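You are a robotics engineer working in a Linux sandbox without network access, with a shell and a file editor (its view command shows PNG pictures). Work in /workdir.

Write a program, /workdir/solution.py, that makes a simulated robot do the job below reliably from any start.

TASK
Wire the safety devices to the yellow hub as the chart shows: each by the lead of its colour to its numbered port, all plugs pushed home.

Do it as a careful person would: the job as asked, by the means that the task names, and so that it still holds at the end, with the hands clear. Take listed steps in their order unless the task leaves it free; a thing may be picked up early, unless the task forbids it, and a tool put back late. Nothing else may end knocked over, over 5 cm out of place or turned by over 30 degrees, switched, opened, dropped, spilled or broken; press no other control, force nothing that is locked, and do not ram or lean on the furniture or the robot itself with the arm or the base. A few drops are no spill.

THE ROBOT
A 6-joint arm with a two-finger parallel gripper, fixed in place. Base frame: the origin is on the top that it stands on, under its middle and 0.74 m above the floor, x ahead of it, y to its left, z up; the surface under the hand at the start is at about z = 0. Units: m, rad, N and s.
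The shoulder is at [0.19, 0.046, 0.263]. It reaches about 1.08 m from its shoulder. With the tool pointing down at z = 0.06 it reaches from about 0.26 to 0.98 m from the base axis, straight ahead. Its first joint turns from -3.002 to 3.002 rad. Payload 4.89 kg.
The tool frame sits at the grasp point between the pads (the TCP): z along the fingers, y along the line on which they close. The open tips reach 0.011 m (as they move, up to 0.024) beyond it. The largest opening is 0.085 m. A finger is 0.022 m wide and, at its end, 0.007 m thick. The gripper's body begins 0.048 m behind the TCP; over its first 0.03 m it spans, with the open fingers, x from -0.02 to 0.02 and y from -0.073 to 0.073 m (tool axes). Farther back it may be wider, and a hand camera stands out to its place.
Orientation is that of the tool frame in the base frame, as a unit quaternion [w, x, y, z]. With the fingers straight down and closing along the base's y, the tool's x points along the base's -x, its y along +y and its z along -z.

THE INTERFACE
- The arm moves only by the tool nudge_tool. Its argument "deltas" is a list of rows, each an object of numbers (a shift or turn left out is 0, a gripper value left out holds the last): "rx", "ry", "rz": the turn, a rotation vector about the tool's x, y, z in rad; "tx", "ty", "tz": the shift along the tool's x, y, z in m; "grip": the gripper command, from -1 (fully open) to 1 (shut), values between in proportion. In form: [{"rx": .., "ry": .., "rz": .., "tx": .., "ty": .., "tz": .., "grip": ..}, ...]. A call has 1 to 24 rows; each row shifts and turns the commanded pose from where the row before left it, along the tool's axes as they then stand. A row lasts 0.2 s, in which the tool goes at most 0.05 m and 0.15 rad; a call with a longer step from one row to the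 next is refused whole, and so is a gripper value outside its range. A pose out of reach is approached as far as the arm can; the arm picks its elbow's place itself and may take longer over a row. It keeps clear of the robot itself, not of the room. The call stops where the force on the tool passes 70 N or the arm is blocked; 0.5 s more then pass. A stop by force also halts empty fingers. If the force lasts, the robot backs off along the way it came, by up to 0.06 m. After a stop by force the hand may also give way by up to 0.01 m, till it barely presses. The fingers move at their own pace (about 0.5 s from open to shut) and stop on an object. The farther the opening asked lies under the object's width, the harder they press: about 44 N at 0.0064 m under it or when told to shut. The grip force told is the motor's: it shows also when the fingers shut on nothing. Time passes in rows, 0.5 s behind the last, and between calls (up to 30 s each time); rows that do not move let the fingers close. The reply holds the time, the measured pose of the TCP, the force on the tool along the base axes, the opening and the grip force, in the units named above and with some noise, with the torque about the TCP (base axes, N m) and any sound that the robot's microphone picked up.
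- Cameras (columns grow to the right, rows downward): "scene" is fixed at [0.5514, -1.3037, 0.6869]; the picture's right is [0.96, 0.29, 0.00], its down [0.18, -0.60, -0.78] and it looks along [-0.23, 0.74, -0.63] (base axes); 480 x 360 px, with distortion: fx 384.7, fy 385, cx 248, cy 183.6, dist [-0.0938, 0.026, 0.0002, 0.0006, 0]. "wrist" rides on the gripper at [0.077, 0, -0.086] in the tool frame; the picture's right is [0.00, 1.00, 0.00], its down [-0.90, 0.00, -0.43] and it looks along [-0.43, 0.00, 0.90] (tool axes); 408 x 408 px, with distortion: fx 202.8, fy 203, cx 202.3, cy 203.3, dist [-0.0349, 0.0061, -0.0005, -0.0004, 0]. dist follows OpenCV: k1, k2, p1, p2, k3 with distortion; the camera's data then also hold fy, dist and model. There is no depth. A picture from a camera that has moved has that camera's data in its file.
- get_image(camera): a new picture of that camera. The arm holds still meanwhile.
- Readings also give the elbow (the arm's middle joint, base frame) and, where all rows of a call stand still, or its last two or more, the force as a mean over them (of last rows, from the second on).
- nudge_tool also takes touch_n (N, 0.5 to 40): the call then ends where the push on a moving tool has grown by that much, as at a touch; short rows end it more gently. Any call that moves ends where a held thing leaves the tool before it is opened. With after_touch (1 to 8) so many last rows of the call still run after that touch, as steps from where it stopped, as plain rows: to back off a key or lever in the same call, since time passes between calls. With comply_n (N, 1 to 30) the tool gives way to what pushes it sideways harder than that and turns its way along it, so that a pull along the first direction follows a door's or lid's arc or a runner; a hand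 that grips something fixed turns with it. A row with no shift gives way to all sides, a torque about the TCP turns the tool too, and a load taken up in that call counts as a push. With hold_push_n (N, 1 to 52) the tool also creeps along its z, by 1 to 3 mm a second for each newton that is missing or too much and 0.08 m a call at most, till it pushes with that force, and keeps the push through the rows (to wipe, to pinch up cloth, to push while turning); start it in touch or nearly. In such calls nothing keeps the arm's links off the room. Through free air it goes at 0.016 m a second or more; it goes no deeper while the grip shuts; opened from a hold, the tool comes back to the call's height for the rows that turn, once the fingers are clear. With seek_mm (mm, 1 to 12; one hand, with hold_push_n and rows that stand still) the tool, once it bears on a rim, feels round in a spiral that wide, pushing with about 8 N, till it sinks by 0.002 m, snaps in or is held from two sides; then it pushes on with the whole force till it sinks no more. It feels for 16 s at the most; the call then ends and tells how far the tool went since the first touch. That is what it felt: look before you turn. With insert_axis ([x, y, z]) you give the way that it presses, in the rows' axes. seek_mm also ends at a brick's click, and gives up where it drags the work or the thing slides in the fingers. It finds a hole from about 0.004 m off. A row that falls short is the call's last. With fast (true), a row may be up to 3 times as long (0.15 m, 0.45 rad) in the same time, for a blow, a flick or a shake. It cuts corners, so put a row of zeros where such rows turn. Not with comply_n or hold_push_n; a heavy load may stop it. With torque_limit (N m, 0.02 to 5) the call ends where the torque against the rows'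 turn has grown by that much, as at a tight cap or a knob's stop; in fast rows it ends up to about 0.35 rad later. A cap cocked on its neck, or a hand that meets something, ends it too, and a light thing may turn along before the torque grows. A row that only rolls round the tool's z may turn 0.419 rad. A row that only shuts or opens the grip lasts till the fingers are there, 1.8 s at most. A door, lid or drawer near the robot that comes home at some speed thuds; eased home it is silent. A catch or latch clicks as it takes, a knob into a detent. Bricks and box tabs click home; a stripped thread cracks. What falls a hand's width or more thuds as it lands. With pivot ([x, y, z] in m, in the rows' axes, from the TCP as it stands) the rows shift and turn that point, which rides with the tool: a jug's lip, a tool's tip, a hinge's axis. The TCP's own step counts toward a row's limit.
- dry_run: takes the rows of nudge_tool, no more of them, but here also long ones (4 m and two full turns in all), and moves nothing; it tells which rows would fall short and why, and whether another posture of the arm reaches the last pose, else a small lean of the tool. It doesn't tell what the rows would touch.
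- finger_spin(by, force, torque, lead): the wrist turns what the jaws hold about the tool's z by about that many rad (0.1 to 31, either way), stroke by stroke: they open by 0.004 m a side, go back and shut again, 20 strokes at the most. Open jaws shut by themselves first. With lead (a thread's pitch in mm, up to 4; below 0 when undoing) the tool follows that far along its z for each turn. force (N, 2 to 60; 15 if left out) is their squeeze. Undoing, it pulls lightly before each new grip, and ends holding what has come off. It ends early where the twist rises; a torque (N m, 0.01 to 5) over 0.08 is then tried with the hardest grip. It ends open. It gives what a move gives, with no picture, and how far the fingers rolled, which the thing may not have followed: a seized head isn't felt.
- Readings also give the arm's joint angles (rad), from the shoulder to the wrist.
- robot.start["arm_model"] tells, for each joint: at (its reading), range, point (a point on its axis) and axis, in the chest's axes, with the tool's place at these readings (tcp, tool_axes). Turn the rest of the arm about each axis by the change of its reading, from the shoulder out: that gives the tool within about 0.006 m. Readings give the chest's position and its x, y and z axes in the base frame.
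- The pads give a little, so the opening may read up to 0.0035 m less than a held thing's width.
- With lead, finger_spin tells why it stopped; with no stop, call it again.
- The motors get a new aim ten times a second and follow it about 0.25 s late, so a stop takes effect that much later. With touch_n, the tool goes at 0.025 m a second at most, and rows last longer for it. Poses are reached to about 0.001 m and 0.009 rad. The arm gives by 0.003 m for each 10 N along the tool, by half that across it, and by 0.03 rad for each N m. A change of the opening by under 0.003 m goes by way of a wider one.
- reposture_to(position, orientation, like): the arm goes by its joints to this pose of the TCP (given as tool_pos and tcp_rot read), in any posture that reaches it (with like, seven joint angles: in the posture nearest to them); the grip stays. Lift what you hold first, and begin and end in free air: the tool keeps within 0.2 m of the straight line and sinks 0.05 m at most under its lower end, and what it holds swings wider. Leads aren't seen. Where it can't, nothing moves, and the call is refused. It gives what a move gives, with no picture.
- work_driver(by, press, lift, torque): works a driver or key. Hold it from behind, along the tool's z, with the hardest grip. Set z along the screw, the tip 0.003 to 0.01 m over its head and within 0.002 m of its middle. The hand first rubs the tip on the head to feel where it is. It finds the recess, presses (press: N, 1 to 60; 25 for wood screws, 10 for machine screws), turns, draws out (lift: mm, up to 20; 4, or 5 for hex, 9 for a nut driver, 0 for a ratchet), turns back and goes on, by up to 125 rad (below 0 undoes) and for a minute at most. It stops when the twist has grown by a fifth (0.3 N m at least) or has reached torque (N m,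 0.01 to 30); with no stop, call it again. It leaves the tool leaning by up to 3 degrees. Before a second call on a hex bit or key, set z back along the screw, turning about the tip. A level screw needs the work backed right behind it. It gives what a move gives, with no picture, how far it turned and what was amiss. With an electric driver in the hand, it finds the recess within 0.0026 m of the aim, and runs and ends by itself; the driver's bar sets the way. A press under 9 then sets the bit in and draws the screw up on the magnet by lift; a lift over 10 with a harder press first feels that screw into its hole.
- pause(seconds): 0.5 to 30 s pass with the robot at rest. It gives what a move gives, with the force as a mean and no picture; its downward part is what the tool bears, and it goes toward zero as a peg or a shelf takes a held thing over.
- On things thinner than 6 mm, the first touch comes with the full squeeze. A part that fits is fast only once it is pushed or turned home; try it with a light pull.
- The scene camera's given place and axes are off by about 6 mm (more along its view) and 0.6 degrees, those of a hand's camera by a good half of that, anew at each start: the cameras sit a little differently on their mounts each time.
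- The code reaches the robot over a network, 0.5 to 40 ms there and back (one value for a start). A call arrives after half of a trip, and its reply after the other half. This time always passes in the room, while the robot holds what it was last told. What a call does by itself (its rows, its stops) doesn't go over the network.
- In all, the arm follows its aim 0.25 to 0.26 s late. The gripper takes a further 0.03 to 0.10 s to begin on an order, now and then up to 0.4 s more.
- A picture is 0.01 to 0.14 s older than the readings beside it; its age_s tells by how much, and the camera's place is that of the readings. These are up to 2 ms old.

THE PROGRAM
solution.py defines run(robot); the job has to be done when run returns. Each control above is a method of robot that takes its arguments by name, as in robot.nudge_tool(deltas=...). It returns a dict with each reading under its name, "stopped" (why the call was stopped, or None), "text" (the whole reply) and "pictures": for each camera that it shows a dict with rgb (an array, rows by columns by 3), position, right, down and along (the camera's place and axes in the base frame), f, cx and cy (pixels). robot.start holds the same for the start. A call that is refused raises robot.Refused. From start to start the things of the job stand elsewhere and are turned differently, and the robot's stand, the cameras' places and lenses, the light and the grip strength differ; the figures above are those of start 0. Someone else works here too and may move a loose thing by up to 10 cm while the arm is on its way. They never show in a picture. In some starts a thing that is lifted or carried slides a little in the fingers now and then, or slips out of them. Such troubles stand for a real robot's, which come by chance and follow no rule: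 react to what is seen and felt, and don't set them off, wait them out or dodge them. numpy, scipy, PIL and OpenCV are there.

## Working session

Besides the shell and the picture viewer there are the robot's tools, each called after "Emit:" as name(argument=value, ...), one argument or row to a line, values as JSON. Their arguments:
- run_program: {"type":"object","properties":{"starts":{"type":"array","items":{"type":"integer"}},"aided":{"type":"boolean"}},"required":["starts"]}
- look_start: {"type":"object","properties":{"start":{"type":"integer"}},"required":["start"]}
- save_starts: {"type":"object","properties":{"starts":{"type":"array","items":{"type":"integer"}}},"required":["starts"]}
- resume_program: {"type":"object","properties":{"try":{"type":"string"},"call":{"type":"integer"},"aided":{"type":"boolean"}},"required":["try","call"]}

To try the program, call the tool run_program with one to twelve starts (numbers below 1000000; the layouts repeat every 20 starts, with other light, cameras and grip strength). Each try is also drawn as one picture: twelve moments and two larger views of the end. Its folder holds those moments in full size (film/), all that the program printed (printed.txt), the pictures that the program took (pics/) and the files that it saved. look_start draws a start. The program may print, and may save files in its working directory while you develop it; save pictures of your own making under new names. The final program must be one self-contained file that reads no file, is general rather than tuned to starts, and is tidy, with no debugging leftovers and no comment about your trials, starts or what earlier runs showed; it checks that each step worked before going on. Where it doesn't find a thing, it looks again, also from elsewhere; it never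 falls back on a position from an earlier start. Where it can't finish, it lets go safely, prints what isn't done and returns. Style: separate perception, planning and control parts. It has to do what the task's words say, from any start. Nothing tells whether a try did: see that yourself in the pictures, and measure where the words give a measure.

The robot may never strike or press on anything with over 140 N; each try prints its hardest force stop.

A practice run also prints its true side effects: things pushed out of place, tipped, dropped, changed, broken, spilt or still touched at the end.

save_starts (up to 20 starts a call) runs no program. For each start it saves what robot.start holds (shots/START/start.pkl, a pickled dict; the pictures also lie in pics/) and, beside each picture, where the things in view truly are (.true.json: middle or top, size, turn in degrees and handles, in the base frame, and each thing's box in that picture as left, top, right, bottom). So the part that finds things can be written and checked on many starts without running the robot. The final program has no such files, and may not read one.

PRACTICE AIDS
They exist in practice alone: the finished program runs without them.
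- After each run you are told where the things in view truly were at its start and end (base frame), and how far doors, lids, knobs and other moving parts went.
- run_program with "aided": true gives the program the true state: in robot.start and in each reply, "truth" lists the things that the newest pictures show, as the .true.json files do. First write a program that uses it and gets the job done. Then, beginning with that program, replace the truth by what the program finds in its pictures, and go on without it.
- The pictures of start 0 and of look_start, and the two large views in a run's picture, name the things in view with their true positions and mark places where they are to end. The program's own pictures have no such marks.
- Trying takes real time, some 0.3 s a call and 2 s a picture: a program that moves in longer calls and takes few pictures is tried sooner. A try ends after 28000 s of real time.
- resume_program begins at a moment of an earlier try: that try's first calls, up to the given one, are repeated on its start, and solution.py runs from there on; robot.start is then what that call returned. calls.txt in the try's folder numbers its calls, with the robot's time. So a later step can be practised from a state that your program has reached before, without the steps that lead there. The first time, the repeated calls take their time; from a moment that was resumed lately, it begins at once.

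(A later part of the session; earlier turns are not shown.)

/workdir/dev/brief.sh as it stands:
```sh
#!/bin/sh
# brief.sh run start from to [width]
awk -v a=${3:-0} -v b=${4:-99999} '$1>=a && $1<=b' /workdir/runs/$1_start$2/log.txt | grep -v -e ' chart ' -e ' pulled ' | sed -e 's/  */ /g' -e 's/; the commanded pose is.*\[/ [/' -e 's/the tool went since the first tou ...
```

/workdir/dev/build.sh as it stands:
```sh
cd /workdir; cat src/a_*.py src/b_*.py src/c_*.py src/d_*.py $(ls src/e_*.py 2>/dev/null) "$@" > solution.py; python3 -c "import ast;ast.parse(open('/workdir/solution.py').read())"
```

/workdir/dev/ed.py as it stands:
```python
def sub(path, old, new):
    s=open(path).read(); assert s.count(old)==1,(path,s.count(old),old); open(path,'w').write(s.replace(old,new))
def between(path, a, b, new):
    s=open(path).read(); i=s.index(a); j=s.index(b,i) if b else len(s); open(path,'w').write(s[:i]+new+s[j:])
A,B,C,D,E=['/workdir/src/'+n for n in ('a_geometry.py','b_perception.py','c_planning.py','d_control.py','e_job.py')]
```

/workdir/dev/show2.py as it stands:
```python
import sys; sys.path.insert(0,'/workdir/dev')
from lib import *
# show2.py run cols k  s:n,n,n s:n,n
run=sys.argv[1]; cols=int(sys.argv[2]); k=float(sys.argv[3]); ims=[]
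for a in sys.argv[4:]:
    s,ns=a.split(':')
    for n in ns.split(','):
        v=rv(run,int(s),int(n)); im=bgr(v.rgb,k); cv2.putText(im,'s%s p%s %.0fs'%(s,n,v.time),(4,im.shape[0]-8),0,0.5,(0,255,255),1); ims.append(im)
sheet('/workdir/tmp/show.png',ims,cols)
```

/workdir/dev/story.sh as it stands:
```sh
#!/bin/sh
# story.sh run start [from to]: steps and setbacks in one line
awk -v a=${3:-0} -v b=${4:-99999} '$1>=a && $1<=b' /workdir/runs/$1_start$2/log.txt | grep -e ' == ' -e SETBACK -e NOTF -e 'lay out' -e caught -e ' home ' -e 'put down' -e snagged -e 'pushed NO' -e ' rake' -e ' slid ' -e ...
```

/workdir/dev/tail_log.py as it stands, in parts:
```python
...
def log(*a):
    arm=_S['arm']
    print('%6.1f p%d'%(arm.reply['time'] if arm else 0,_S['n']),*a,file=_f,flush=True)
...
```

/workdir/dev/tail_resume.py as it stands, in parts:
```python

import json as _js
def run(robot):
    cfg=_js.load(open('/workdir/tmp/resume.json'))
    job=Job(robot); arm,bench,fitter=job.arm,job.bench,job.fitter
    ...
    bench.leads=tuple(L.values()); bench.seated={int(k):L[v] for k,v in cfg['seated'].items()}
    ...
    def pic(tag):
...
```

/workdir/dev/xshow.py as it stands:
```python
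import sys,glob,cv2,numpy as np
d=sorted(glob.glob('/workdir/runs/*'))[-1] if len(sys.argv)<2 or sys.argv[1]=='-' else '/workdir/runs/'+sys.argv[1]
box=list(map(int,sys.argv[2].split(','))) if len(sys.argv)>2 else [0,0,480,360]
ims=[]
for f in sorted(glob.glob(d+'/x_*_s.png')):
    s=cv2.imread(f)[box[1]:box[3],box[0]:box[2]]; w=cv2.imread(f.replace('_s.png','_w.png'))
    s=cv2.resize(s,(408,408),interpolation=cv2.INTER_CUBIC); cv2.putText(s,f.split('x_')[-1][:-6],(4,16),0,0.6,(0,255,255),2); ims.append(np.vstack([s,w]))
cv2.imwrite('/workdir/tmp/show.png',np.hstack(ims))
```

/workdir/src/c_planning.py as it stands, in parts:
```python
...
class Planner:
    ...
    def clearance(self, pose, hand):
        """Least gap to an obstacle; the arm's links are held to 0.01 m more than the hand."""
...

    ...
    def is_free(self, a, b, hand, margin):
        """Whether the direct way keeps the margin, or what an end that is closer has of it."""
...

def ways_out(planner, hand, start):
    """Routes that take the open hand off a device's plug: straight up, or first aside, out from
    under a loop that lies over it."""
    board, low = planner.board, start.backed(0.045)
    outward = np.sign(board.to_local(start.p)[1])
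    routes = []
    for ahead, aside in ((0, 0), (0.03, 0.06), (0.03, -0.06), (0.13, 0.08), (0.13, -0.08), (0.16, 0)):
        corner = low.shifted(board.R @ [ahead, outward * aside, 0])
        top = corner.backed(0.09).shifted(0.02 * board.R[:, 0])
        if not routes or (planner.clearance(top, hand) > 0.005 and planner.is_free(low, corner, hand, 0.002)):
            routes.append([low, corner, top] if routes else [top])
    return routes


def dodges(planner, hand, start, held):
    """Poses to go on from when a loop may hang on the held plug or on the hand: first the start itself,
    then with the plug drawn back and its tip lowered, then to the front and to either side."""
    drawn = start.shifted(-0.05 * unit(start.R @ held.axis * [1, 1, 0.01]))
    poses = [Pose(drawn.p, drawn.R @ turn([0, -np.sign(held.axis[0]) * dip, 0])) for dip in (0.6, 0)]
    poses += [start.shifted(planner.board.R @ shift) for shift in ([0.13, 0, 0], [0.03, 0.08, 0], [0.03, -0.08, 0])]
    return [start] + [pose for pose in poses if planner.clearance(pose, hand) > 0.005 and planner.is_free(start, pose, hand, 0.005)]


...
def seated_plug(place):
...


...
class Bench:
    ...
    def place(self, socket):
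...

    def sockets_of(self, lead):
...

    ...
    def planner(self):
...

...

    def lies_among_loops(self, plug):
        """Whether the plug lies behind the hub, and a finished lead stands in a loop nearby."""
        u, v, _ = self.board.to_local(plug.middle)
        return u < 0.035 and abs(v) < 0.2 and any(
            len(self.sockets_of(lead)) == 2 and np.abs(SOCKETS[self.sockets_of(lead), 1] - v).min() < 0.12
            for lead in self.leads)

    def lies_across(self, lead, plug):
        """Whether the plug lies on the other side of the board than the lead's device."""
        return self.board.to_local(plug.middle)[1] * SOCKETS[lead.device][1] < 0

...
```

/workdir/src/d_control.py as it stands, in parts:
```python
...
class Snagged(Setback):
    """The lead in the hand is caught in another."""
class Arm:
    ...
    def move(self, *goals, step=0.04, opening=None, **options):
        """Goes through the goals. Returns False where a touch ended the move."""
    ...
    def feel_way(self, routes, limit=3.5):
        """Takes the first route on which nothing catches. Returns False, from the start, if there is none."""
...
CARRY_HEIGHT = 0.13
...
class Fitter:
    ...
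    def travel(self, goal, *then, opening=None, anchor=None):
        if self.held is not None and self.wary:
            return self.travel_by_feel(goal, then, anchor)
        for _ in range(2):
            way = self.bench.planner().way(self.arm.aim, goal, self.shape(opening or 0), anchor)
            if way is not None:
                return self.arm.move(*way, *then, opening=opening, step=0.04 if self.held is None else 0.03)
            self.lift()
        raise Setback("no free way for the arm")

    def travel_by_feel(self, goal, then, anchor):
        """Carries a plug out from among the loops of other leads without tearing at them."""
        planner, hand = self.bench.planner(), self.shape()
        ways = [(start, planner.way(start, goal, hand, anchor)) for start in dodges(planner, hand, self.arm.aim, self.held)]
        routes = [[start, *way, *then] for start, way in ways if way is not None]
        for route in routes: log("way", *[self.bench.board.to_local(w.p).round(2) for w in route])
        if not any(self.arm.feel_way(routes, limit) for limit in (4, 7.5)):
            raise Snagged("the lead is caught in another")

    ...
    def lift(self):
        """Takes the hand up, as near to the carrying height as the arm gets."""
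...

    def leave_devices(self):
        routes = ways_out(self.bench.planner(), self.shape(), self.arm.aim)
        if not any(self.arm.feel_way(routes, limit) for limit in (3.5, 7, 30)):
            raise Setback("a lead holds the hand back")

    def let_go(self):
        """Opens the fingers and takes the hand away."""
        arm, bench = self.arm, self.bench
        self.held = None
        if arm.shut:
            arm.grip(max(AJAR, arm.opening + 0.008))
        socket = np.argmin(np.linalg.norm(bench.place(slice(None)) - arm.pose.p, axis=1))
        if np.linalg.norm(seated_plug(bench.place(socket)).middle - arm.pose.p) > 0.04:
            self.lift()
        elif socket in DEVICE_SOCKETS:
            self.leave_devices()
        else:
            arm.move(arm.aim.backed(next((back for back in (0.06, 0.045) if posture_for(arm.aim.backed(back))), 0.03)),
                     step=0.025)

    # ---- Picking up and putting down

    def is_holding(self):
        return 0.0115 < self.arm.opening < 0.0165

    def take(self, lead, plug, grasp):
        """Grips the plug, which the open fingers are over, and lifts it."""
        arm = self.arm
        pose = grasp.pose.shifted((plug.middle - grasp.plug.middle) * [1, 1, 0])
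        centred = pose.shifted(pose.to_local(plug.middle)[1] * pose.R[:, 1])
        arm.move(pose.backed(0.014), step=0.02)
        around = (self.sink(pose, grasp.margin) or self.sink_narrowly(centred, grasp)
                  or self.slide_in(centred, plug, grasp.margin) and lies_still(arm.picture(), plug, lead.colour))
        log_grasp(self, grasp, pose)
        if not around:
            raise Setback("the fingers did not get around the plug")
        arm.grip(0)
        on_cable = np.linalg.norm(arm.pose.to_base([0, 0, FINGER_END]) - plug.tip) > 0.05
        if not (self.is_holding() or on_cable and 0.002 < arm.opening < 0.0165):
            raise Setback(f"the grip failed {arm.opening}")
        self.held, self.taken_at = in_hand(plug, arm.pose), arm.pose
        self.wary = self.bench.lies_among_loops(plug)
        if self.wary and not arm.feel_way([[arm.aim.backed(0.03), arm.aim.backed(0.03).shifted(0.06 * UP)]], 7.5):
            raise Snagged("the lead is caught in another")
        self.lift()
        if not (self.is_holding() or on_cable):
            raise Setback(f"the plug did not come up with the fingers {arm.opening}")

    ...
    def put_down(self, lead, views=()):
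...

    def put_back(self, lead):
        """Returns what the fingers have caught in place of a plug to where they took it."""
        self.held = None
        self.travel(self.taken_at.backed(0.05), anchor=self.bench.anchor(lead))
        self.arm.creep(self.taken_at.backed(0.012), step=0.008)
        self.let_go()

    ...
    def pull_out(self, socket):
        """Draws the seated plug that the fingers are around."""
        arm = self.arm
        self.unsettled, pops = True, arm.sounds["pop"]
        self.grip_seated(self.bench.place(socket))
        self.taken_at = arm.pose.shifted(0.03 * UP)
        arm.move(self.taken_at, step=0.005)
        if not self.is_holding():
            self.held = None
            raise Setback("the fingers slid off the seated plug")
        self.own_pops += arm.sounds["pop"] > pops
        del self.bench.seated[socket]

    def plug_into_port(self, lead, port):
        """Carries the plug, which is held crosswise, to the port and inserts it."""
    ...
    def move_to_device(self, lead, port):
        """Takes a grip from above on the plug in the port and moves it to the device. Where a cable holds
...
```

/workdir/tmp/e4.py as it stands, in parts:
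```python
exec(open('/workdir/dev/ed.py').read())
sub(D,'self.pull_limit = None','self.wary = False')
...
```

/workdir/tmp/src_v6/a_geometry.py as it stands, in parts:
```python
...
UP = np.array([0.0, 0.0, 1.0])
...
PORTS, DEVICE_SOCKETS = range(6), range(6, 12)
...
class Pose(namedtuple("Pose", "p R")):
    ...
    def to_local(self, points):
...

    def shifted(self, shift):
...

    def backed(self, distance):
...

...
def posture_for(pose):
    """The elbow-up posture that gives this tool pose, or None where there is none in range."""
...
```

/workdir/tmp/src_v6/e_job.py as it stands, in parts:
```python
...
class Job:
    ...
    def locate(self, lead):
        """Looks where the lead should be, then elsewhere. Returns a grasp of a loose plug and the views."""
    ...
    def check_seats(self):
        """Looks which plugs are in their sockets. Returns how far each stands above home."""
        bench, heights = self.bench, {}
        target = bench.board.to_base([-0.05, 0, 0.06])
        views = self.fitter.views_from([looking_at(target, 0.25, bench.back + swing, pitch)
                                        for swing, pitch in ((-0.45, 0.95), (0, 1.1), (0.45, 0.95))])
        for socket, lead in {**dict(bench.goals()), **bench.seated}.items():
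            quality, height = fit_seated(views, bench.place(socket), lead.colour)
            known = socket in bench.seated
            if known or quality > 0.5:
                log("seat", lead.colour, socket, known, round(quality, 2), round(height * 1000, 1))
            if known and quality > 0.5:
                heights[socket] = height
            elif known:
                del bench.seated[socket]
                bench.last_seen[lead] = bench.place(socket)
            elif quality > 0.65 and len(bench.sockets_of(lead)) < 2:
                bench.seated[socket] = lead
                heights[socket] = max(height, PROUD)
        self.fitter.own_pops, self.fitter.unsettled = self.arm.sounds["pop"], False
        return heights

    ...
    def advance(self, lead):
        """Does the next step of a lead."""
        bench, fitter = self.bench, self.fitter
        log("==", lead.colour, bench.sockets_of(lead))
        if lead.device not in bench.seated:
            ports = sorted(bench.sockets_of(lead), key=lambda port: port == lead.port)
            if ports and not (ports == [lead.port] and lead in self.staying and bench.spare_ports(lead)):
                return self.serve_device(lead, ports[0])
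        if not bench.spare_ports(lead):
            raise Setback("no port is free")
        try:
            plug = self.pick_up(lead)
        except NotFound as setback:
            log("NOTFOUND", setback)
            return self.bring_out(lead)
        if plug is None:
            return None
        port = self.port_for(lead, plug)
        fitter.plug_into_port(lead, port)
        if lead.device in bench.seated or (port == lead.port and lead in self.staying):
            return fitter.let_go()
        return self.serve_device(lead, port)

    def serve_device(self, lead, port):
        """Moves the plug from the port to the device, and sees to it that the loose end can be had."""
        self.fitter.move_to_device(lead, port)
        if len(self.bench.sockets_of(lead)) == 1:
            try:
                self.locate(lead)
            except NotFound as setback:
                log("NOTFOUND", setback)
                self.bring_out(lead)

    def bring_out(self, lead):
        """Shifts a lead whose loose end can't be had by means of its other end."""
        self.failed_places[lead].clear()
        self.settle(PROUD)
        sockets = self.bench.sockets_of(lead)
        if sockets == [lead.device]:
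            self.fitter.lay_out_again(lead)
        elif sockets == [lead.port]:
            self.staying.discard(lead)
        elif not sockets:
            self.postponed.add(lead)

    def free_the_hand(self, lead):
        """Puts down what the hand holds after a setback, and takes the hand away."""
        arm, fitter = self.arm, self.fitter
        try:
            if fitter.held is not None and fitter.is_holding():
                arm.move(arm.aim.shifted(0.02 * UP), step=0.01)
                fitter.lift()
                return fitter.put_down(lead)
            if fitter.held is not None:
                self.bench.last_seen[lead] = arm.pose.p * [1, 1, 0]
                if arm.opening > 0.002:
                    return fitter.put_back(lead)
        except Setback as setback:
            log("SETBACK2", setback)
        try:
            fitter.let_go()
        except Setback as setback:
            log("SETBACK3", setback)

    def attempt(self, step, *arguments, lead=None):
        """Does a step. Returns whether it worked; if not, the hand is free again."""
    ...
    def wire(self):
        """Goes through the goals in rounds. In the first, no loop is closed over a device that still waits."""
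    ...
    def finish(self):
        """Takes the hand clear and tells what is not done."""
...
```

```bash
cd /workdir && sh dev/brief.sh 030 49 0 9999 170 | grep -v -e 'as much as' -e ' see '
```

```text
 752.8 p0 == blue [8]
 777.6 p9 hov blue | -48 16 26 y2 s26 q0.70 last 0.76
 780.9 p9 touched [-0.0002 -0.0004 0.0035] [-0.1 -0.1 4.9]
 781.8 p9 grasp 1.1 s65 r-0 m11.0 w29 off [-0.3 -0.7 4.3] [ 0.5 -0.7 4.1]
 789.0 p9 way [-0.05 0.02 0.16] [-0.05 0.02 0.22] [ 0.07 -0.1 0.22] [ 0.07 -0.1 0.13] [ 0.02 -0.1 0.11]
 789.0 p9 way [-0.1 0.01 0.16] [-0.1 0.01 0.22] [ 0.07 -0.1 0.22] [ 0.07 -0.1 0.13] [ 0.02 -0.1 0.11]
 789.0 p9 way [-0.1 0.01 0.16] [-0.1 0.01 0.22] [ 0.07 -0.1 0.22] [ 0.07 -0.1 0.13] [ 0.02 -0.1 0.11]
 789.0 p9 way [0.08 0.02 0.16] [ 0.07 -0.1 0.13] [ 0.02 -0.1 0.11]
 789.0 p9 way [-0.02 0.1 0.16] [-0.02 0.1 0.22] [ 0.07 -0.1 0.22] [ 0.07 -0.1 0.13] [ 0.02 -0.1 0.11]
 789.0 p9 way [-0.02 -0.06 0.16] [ 0.07 -0.1 0.13] [ 0.02 -0.1 0.11]
 795.5 p9 caught 3 [-1.8 2.3 -4.7] [0.05, -0.04, -0.07]
 800.4 p9 caught 1 [ 0.6 2.9 -1.8] [0.0, -0.03, -0.08]
 805.1 p9 caught 1 [ 1. 2.3 -2.5] [-0.02, -0.04, -0.07]
 810.6 p9 caught 1 [-1.3 -2.7 -1.1] [-0.08, -0.02, 0.04]
 818.2 p9 caught 2 [ 0.4 -2.8 -2.4] [-0.04, -0.05, 0.09]
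 823.3 p9 caught 1 [-2. 2.1 -1.9] [0.01, -0.05, -0.05]
 831.6 p9 caught 3 [-3.3 1.9 -5.5] [-0.02, -0.05, -0.02]
 836.6 p9 * [2.0, 4.7, -4.0]
 838.0 p9 caught 2 [ 2.7 8.2 -6.6] [-0.08, -0.16, -0.2]
 844.7 p9 caught 2 [ 1.8 4.9 -4.3] [0.03, -0.07, -0.08]
 850.7 p9 caught 1 [-2.8 -3.7 -1.7] [-0.1, 0.02, 0.11]
 859.4 p9 caught 2 [-0.1 -4.2 -3.8] [-0.13, -0.03, 0.08]
 865.6 p9 * heard: pop [-0.5, 0.5, -0.9]
 868.6 p9 caught 2 [-6. 0.2 -1.5] [-0.03, 0.03, 0.1]
 871.5 p9 SETBACK the lead is caught in another
 873.9 p9 way [-0.05 0.01 0.22] [ 0.09 -0. 0.22] [ 0.09 -0. 0.1 ] [ 0.09 -0. 0.05]
 873.9 p9 way [-0.1 0.01 0.22] [ 0.09 -0. 0.22] [ 0.09 -0. 0.1 ] [ 0.09 -0. 0.05]
 873.9 p9 way [-0.1 0.01 0.22] [ 0.09 -0. 0.22] [ 0.09 -0. 0.1 ] [ 0.09 -0. 0.05]
 873.9 p9 way [0.08 0.01 0.22] [ 0.09 -0. 0.1 ] [ 0.09 -0. 0.05]
 873.9 p9 way [-0.02 0.09 0.22] [ 0.09 -0. 0.22] [ 0.09 -0. 0.1 ] [ 0.09 -0. 0.05]
 873.9 p9 way [-0.02 -0.07 0.22] [ 0.09 -0. 0.22] [ 0.09 -0. 0.1 ] [ 0.09 -0. 0.05]
 877.7 p9 caught 2 [-1.3 -2.4 -2.3] [-0.07, 0.01, 0.01]
 886.0 p9 caught 2 [-1.3 -1.5 -2.9] [-0.03, 0.01, 0.02]
 897.1 p9 caught 2 [-1.7 -2.2 -2.5] [-0.05, -0.01, 0.02]
 902.7 p9 caught 1 [-1.2 -2.3 -1. ] [-0.04, 0.07, 0.04]
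 910.2 p9 caught 2 [-1.4 -3.1 -2.8] [-0.17, 0.04, 0.02]
 916.6 p9 caught 1 [-2.6 0. -2.5] [-0.02, 0.08, 0.03]
 922.6 p9 caught 2 [-2.5 -1.3 -3.9] [-0.12, 0.1, 0.07]
 932.9 p9 caught 2 [-1.1 -1.4 -2.1] [-0.06, 0.06, 0.03]
 936.5 p9 * heard: pop [0.5, 0.0, -0.7]
 957.7 p9 put down [ 0.0948 -0.0004 0.0182]
 967.3 p12 seat purple 11 True 0.85 0.5
 967.3 p12 seat orange 9 True 0.46 -0.5
 967.3 p12 seat white 10 True 0.75 -2.0
 967.3 p12 seat white 2 True 0.75 0.0
 967.3 p12 seat orange 5 True 0.25 -1.5
 967.3 p12 seat purple 4 True 0.65 2.0
 967.3 p12 seat red 6 True 0.85 0.0
 967.3 p12 seat blue 8 True 0.86 1.5
 967.3 p12 seat green 7 True 0.81 0.0
 967.3 p12 seat green 3 True 0.79 1.5
 967.3 p12 == blue [8]
 977.0 p17 hov blue | 67 -10 20 y24 s29 q0.77 last 0.71
 980.2 p17 grasp 0.4 s65 r-0 m8.0 w29 off [ 0.6 0.1 -0.4] [ 0. 0. -0.3]
 992.6 p19 pushed OK [ 1.5 -0.4 -12.3] 0.0138 
 996.3 p19 ease False -0.1 [-1.4 -0.3 0.9] 0.0 [-0.4 1.2 0.7]
 996.3 p19 firm -12.4 True
 998.5 p19 3 [ 0.072 -0.1 0.087] [-0.9 0.1 -1.4] [0.04, 0.02, -0.02] {'heard': 3, 'pop': 2, 'snap': 1}
 998.5 p19 dict_keys([10, 2, 11, 4, 6, 8, 7, 3, 0])
```

```bash
cd /workdir && sh dev/brief.sh 027 49 445 506 140 | grep -v -e 'seat .* True 0.[6-9]' -e ' ease ' -e ' firm ' -e 'as much as'; python3 dev/show2.py 027 3 1.0 49:73,77,78,79,80,86
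```

```text
 445.8 p72 see red | -47 -280 18 y-20 s-2 q0.77 
 445.8 p72 == blue []
 450.0 p74 see blue | -6 -241 6 y-80 s-0 q0.84 
 456.5 p76 see blue | -7 -243 7 y-79 s-0 q0.82 
 458.3 p77 hov blue | -6 -243 6 y-79 s-0 q0.81 last 0.81
 461.4 p77 grasp 0.6 s85 r0 m5.0 w29 off [-0.4 -0.1 -0.4] [-0.4 -0.1 -0.3]
 477.6 p79 pushed OK [ 0.6 -0.3 -13.1] 0.0141 
 489.5 p79 * heard: pop [0.4, 0.1, -0.5]
 504.1 p80 pushed OK [ -0.1 -0.8 -12.1] 0.0144 
```

View /workdir/tmp/show.png

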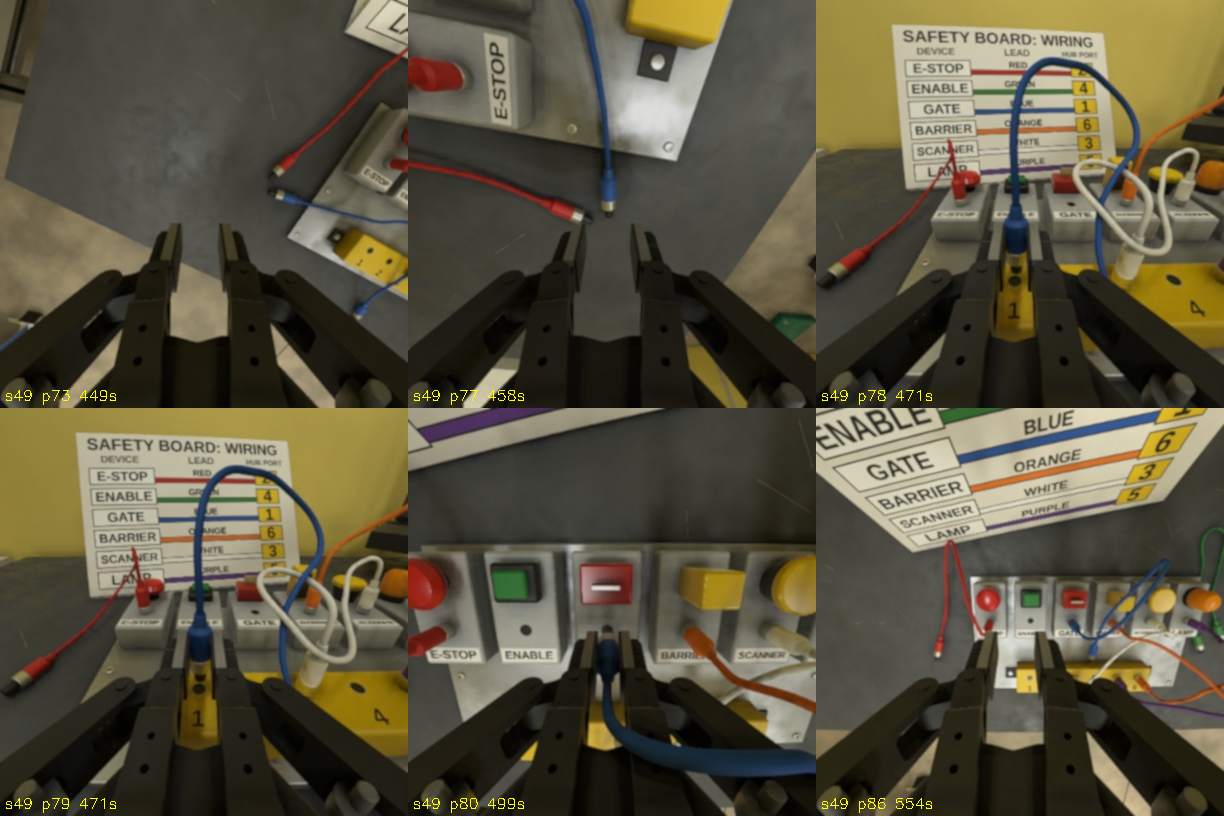

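```bash
cd /workdir && cat > tmp/e5.py <<'EOF'
exec(open('/workdir/dev/ed.py').read())
sub(D,'for limit in (4, 7.5)):','for limit in (4, 5.5)):')
sub(D,'''        if self.wary and not arm.feel_way([[arm.aim.backed(0.03), arm.aim.backed(0.03).shifted(0.06 * UP)]], 7.5):
            raise Snagged("the lead is caught in another")
        self.lift()
''','''        self.lift()
''')
between(E,'    def serve_device(','    def bring_out(','''    def serve_device(self, lead, port):
        """Moves the plug from the port to the device, and sees to it that the loose end can be had."""
        self.fitter.move_to_device(lead, port)
        if len(self.bench.sockets_of(lead)) == 1:
            try:
                if not self.bench.lies_among_loops(self.locate(lead)[0].plug):
                    return
            except NotFound as setback:
                log("NOTFOUND", setback)
            self.bring_out(lead)

''')
sub(C,'.min() < 0.12','.min() < 0.07')
EOF
python3 tmp/e5.py
cat > tmp/resume.json <<'EOF'
{"try":"027_start49","seated":{"10":"white","2":"white","9":"orange","11":"purple","5":"orange","4":"purple","6":"red","8":"blue"},"last":{"blue":[-0.006,-0.243,0],"red":[-0.048,-0.274,0],"green":[-0.07,0.24,0]},"lead":"blue"}
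EOF
cat > tmp/resume_do.py <<'EOF'
lead=L['blue']
pic('0')
job.attempt(job.bring_out,lead,lead=lead)
pic('1')
job.wire()
job.finish()
pic('2')
EOF
sh dev/build.sh dev/tail_log.py dev/tail_resume.py
```

```text
(no output)
```

Emit:
resume_program(
  try="027_start49",
  call=293,
)

```text
start 49: the program ran to its end; ended at 813 s after 156 calls; force stops 0; side effects: none; picture: runs/031_start49/film.png
truly, at the start (base frame, m): red lead middle [0.821, -0.619, 0.003]; red plug middle [0.859, -0.505, 0.007], turned 172.0 degrees; red plug middle [0.817, -0.499, 0.007], turned 172.0 degrees; green lead middle [0.285, -0.122, 0.003]; green plug middle [0.364, -0.028, 0.007], turned 165.0 degrees; green plug middle [0.324, -0.017, 0.007], turned 165.0 degrees; blue lead middle [0.727, -0.523, 0.005]; blue plug middle [0.806, -0.432, 0.007], turned 150.0 degrees; blue plug middle [0.77, -0.41, 0.007], turned 150.0 degrees; orange lead middle [0.177, 0.183, 0.003]; orange plug middle [0.296, 0.198, 0.007], turned 107.0 degrees; orange plug middle [0.284, 0.238, 0.007], turned 107.0 degrees; white lead middle [0.748, -0.439, 0.003]; white plug middle [0.824, -0.346, 0.007], turned 151.0 degrees; white plug middle [0.788, -0.326, 0.007], turned 151.0 degrees; purple lead middle [0.348, 0.06, 0.003]
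truly, at the end (base frame, m): red lead middle [0.59, -0.276, 0.152]; red plug middle [0.61, -0.196, 0.055], turned 91.0 degrees; red plug middle [0.607, -0.351, 0.055], turned 133.0 degrees; green lead middle [0.527, -0.227, 0.15]; green plug middle [0.553, -0.14, 0.055], turned 133.0 degrees; green plug middle [0.559, -0.304, 0.055], turned 77.0 degrees; blue lead middle [0.531, -0.204, 0.094]; blue plug middle [0.512, -0.256, 0.055], turned 136.0 degrees; blue plug middle [0.638, -0.224, 0.055], turned 128.0 degrees; orange lead middle [0.452, -0.141, 0.152]; orange plug middle [0.497, -0.083, 0.055], turned 46.0 degrees; orange plug middle [0.465, -0.209, 0.055], turned 135.0 degrees; white lead middle [0.531, -0.178, 0.074]; white plug middle [0.417, -0.163, 0.055], turned 90.0 degrees; white plug middle [0.581, -0.168, 0.055], turned 133.0 degrees; purple lead middle [0.442, -0.093, 0.153]
```

```bash
cd /workdir && sh dev/story.sh 031 49; sh dev/brief.sh 031 49 0 9999 170 | grep -e 'see blue' -e 'pop' | head;  python3 dev/xshow.py - 150,20,400,230
```

```text
547p3 lay out again;596p4 NO;607p4 green [];643p11 green [3];714p19 blue [8];749p26 red [6];803p36 home 4 2.0 -0.2;
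 559.1 p3 * heard: pop [0.1, 0.4, -1.0]
 607.7 p4 1 [-0.06 -0.031 0.203] [-0.5 -0.4 -0.5] [-0.02, -0.01, -0.02] {'heard': 2, 'pop': 1, 'snap': 1}
 689.6 p18 * heard: pop [-0.4, 0.0, 0.2]
 718.0 p21 see blue | 56 -115 19 y-63 s24 q0.87 
 724.5 p23 see blue | 55 -115 19 y-61 s28 q0.85 
 812.5 p39 2 [ 0.128 -0.001 0.302] [-0.1 -0. -0.2] [-0.02, 0.01, -0.01] {'heard': 8, 'pop': 2, 'snap': 6}
```

View /workdir/tmp/show.png

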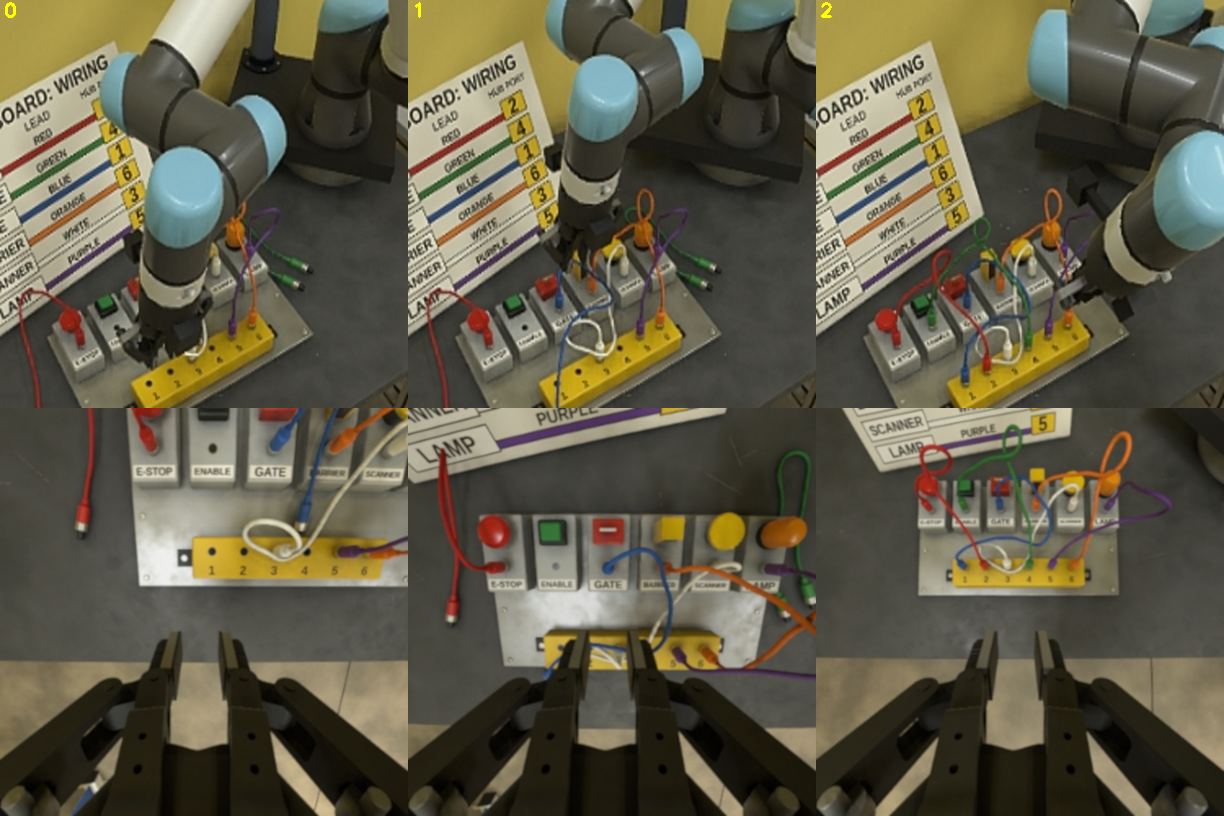

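```bash
cd /workdir && cat > tmp/e6.py <<'EOF'
exec(open('/workdir/dev/ed.py').read())
between(C,'    def lies_among_loops(self, plug):','    def lies_across(','''    def is_among_loops(self, point, half_width=0.2):
        """Whether the point is where the loops of finished leads stand, or will."""
        u, v, z = self.board.to_local(point)
        return u < 0.03 and abs(v) < half_width and z < 0.15

''')
sub(D,'self.wary = self.bench.lies_among_loops(plug)','self.wary = self.bench.is_among_loops(plug.middle)')
sub(E,'self.bench.lies_among_loops(self.locate(lead)[0].plug)','self.bench.is_among_loops(self.locate(lead)[0].plug.middle, 0.135)')
between(D,'        socket = np.argmin(np.linalg.norm(bench.place(slice(None))','    # ---- Picking up','''        if min(np.linalg.norm(seated_plug(bench.place(port)).middle - arm.pose.p) for port in PORTS) < 0.035:
            back = next((back for back in (0.06, 0.045) if posture_for(arm.aim.backed(back))), 0.03)
            arm.move(arm.aim.backed(back), step=0.025)
        elif bench.is_among_loops(arm.pose.p):
            self.leave_loops()
        else:
            self.lift()

''')
sub(D,'def leave_devices(self):','def leave_loops(self):')
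between(C,'def ways_out(planner, hand, start):','def dodges(','''def ways_out(planner, hand, start):
    """Routes that take the open hand out from among the loops: straight up, or first aside, out from
    under a loop that lies over it."""
    board, low = planner.board, start.backed(0.045)
    low = low.shifted(max(0, 0.115 - low.p[2]) * UP)
    outward = np.sign(board.to_local(start.p)[1])
    routes = []
    for ahead, aside in ((0, 0), (0.03, 0.06), (0.03, -0.06), (0.13, 0.08), (0.13, -0.08), (0.16, 0)):
        corner = low.shifted(board.R @ [ahead, outward * aside, 0])
        top = corner.shifted(board.R @ [0.035, 0, 0.09])
        if planner.clearance(top, hand) > 0.005 and planner.is_free(low, corner, hand, 0.002):
            routes.append([start.backed(0.045), corner, top])
    return routes or [[start.backed(0.045), low]]


''')
sub(E,'''        fitter.plug_into_port(lead, port)
''','''        try:
            fitter.plug_into_port(lead, port)
        except Snagged as setback:
            log("SNAGGED", setback)
            fitter.put_back(lead)
            return self.bring_out(lead)
''')
sub(E,'''            if fitter.held is not None and fitter.is_holding():
                arm.move(arm.aim.shifted(0.02 * UP), step=0.01)
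                fitter.lift()
                return fitter.put_down(lead)
''','''            if fitter.held is not None and fitter.is_holding():
                return fitter.set_aside(lead)
''')
sub(D,'''    def put_back(self, lead):
        """Returns what the fingers have caught in place of a plug to where they took it."""
''','''    def set_aside(self, lead):
        """Gets rid of the held plug after a setback: in a good place if the lead allows."""
        if self.arm.pose.p[2] < CARRY_HEIGHT - 0.01:
            self.arm.move(self.arm.aim.shifted(0.02 * UP), step=0.01)
            self.lift()
        try:
            self.put_down(lead)
        except Snagged:
            self.put_back(lead)

    def put_back(self, lead):
        """Returns what the fingers hold to where they took it."""
''')
sub(D,'''        self.taken_at = arm.pose.shifted(0.03 * UP)
''','''        self.taken_at, self.wary = arm.pose.shifted(0.03 * UP), socket in DEVICE_SOCKETS
''')
sub(E,'''            if known and quality > 0.5:''','''            if known and quality > (0.55 if lead.colour == "white" else 0.48):''')
EOF
python3 tmp/e6.py; grep -n 'def lift' -A12 src/d_control.py
```

```text
180:    def lift(self):
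181-        """Takes the hand up, as near to the carrying height as the arm gets."""
182-        planner, hand, start = self.bench.planner(), self.shape(), self.arm.aim.backed(0.03)
183-        radius = np.hypot(*(start.p - SHOULDER)[:2])
184-        inward = unit((start.p - SHOULDER) * [1, 1, 0]) * np.sign(0.6 - radius)
185-        for part, shift in itertools.product((1, 0.6, 0.3), (0, 0.04, 0.08)):
186-            top = start.shifted(part * max(CARRY_HEIGHT - start.p[2], 0) * UP + shift * inward)
187-            if planner.clearance(top, hand) > 0.01 and planner.is_free(start, top, hand, 0.01):
188-                return self.arm.move(start, top, step=0.025)
189-        return self.arm.move(start, step=0.02)
190-
191-    def leave_loops(self):
192-        routes = ways_out(self.bench.planner(), self.shape(), self.arm.aim)
```

```bash
cd /workdir && python3 - <<'EOF'
exec(open('/workdir/dev/ed.py').read())
sub(D,'arm.pose.shifted(0.03 * UP), socket in DEVICE_SOCKETS','arm.pose.shifted(0.03 * UP), True')
sub(D,'''        for route in routes: log("way", *[self.bench.board.to_local(w.p).round(2) for w in route])
''','''        log("wary", len(routes))
''')
EOF
sed -i "s/-e snagged/-e SNAGGED -e wary/" dev/story.sh
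sh dev/build.sh && timeout 550 python3 dev/t_logic.py 'range(1,20,2)' 0.004 | cut -c1-250; sh dev/build.sh dev/tail_log.py; rm -rf tmp/src_v7; cp -r src tmp/src_v7
```

```text
1 12 sim 630 real 5 pics 109 unreach 0 {'SETBACK the plug slipped out of the fingers': 2} 
3 12 sim 680 real 9 pics 123 unreach 0 {'SETBACK the plug slipped out of the fingers': 5} 
5 12 sim 705 real 17 pics 122 unreach 0 {'SETBACK the plug slipped out of the fingers': 4} 
7 12 sim 578 real 5 pics 100 unreach 0 {'SETBACK the plug slipped out of the fingers': 1} 
9 12 sim 658 real 10 pics 110 unreach 0 {'SETBACK the plug slipped out of the fingers': 1, 'put down [-0.01  0.26  0.01]': 1} 
11 12 sim 561 real 5 pics 101 unreach 0 {'SETBACK the plug slipped out of the fingers': 1} 
13 12 sim 635 real 8 pics 124 unreach 0 {'SETBACK the plug slipped out of the fingers': 5, 'put down [-0.01  0.26  0.01]': 1} 
15 12 sim 526 real 4 pics 94 unreach 0 {} 
17 12 sim 604 real 6 pics 114 unreach 0 {'SETBACK the plug slipped out of the fingers': 4} 
19 12 sim 595 real 4 pics 97 unreach 0 {} 
```

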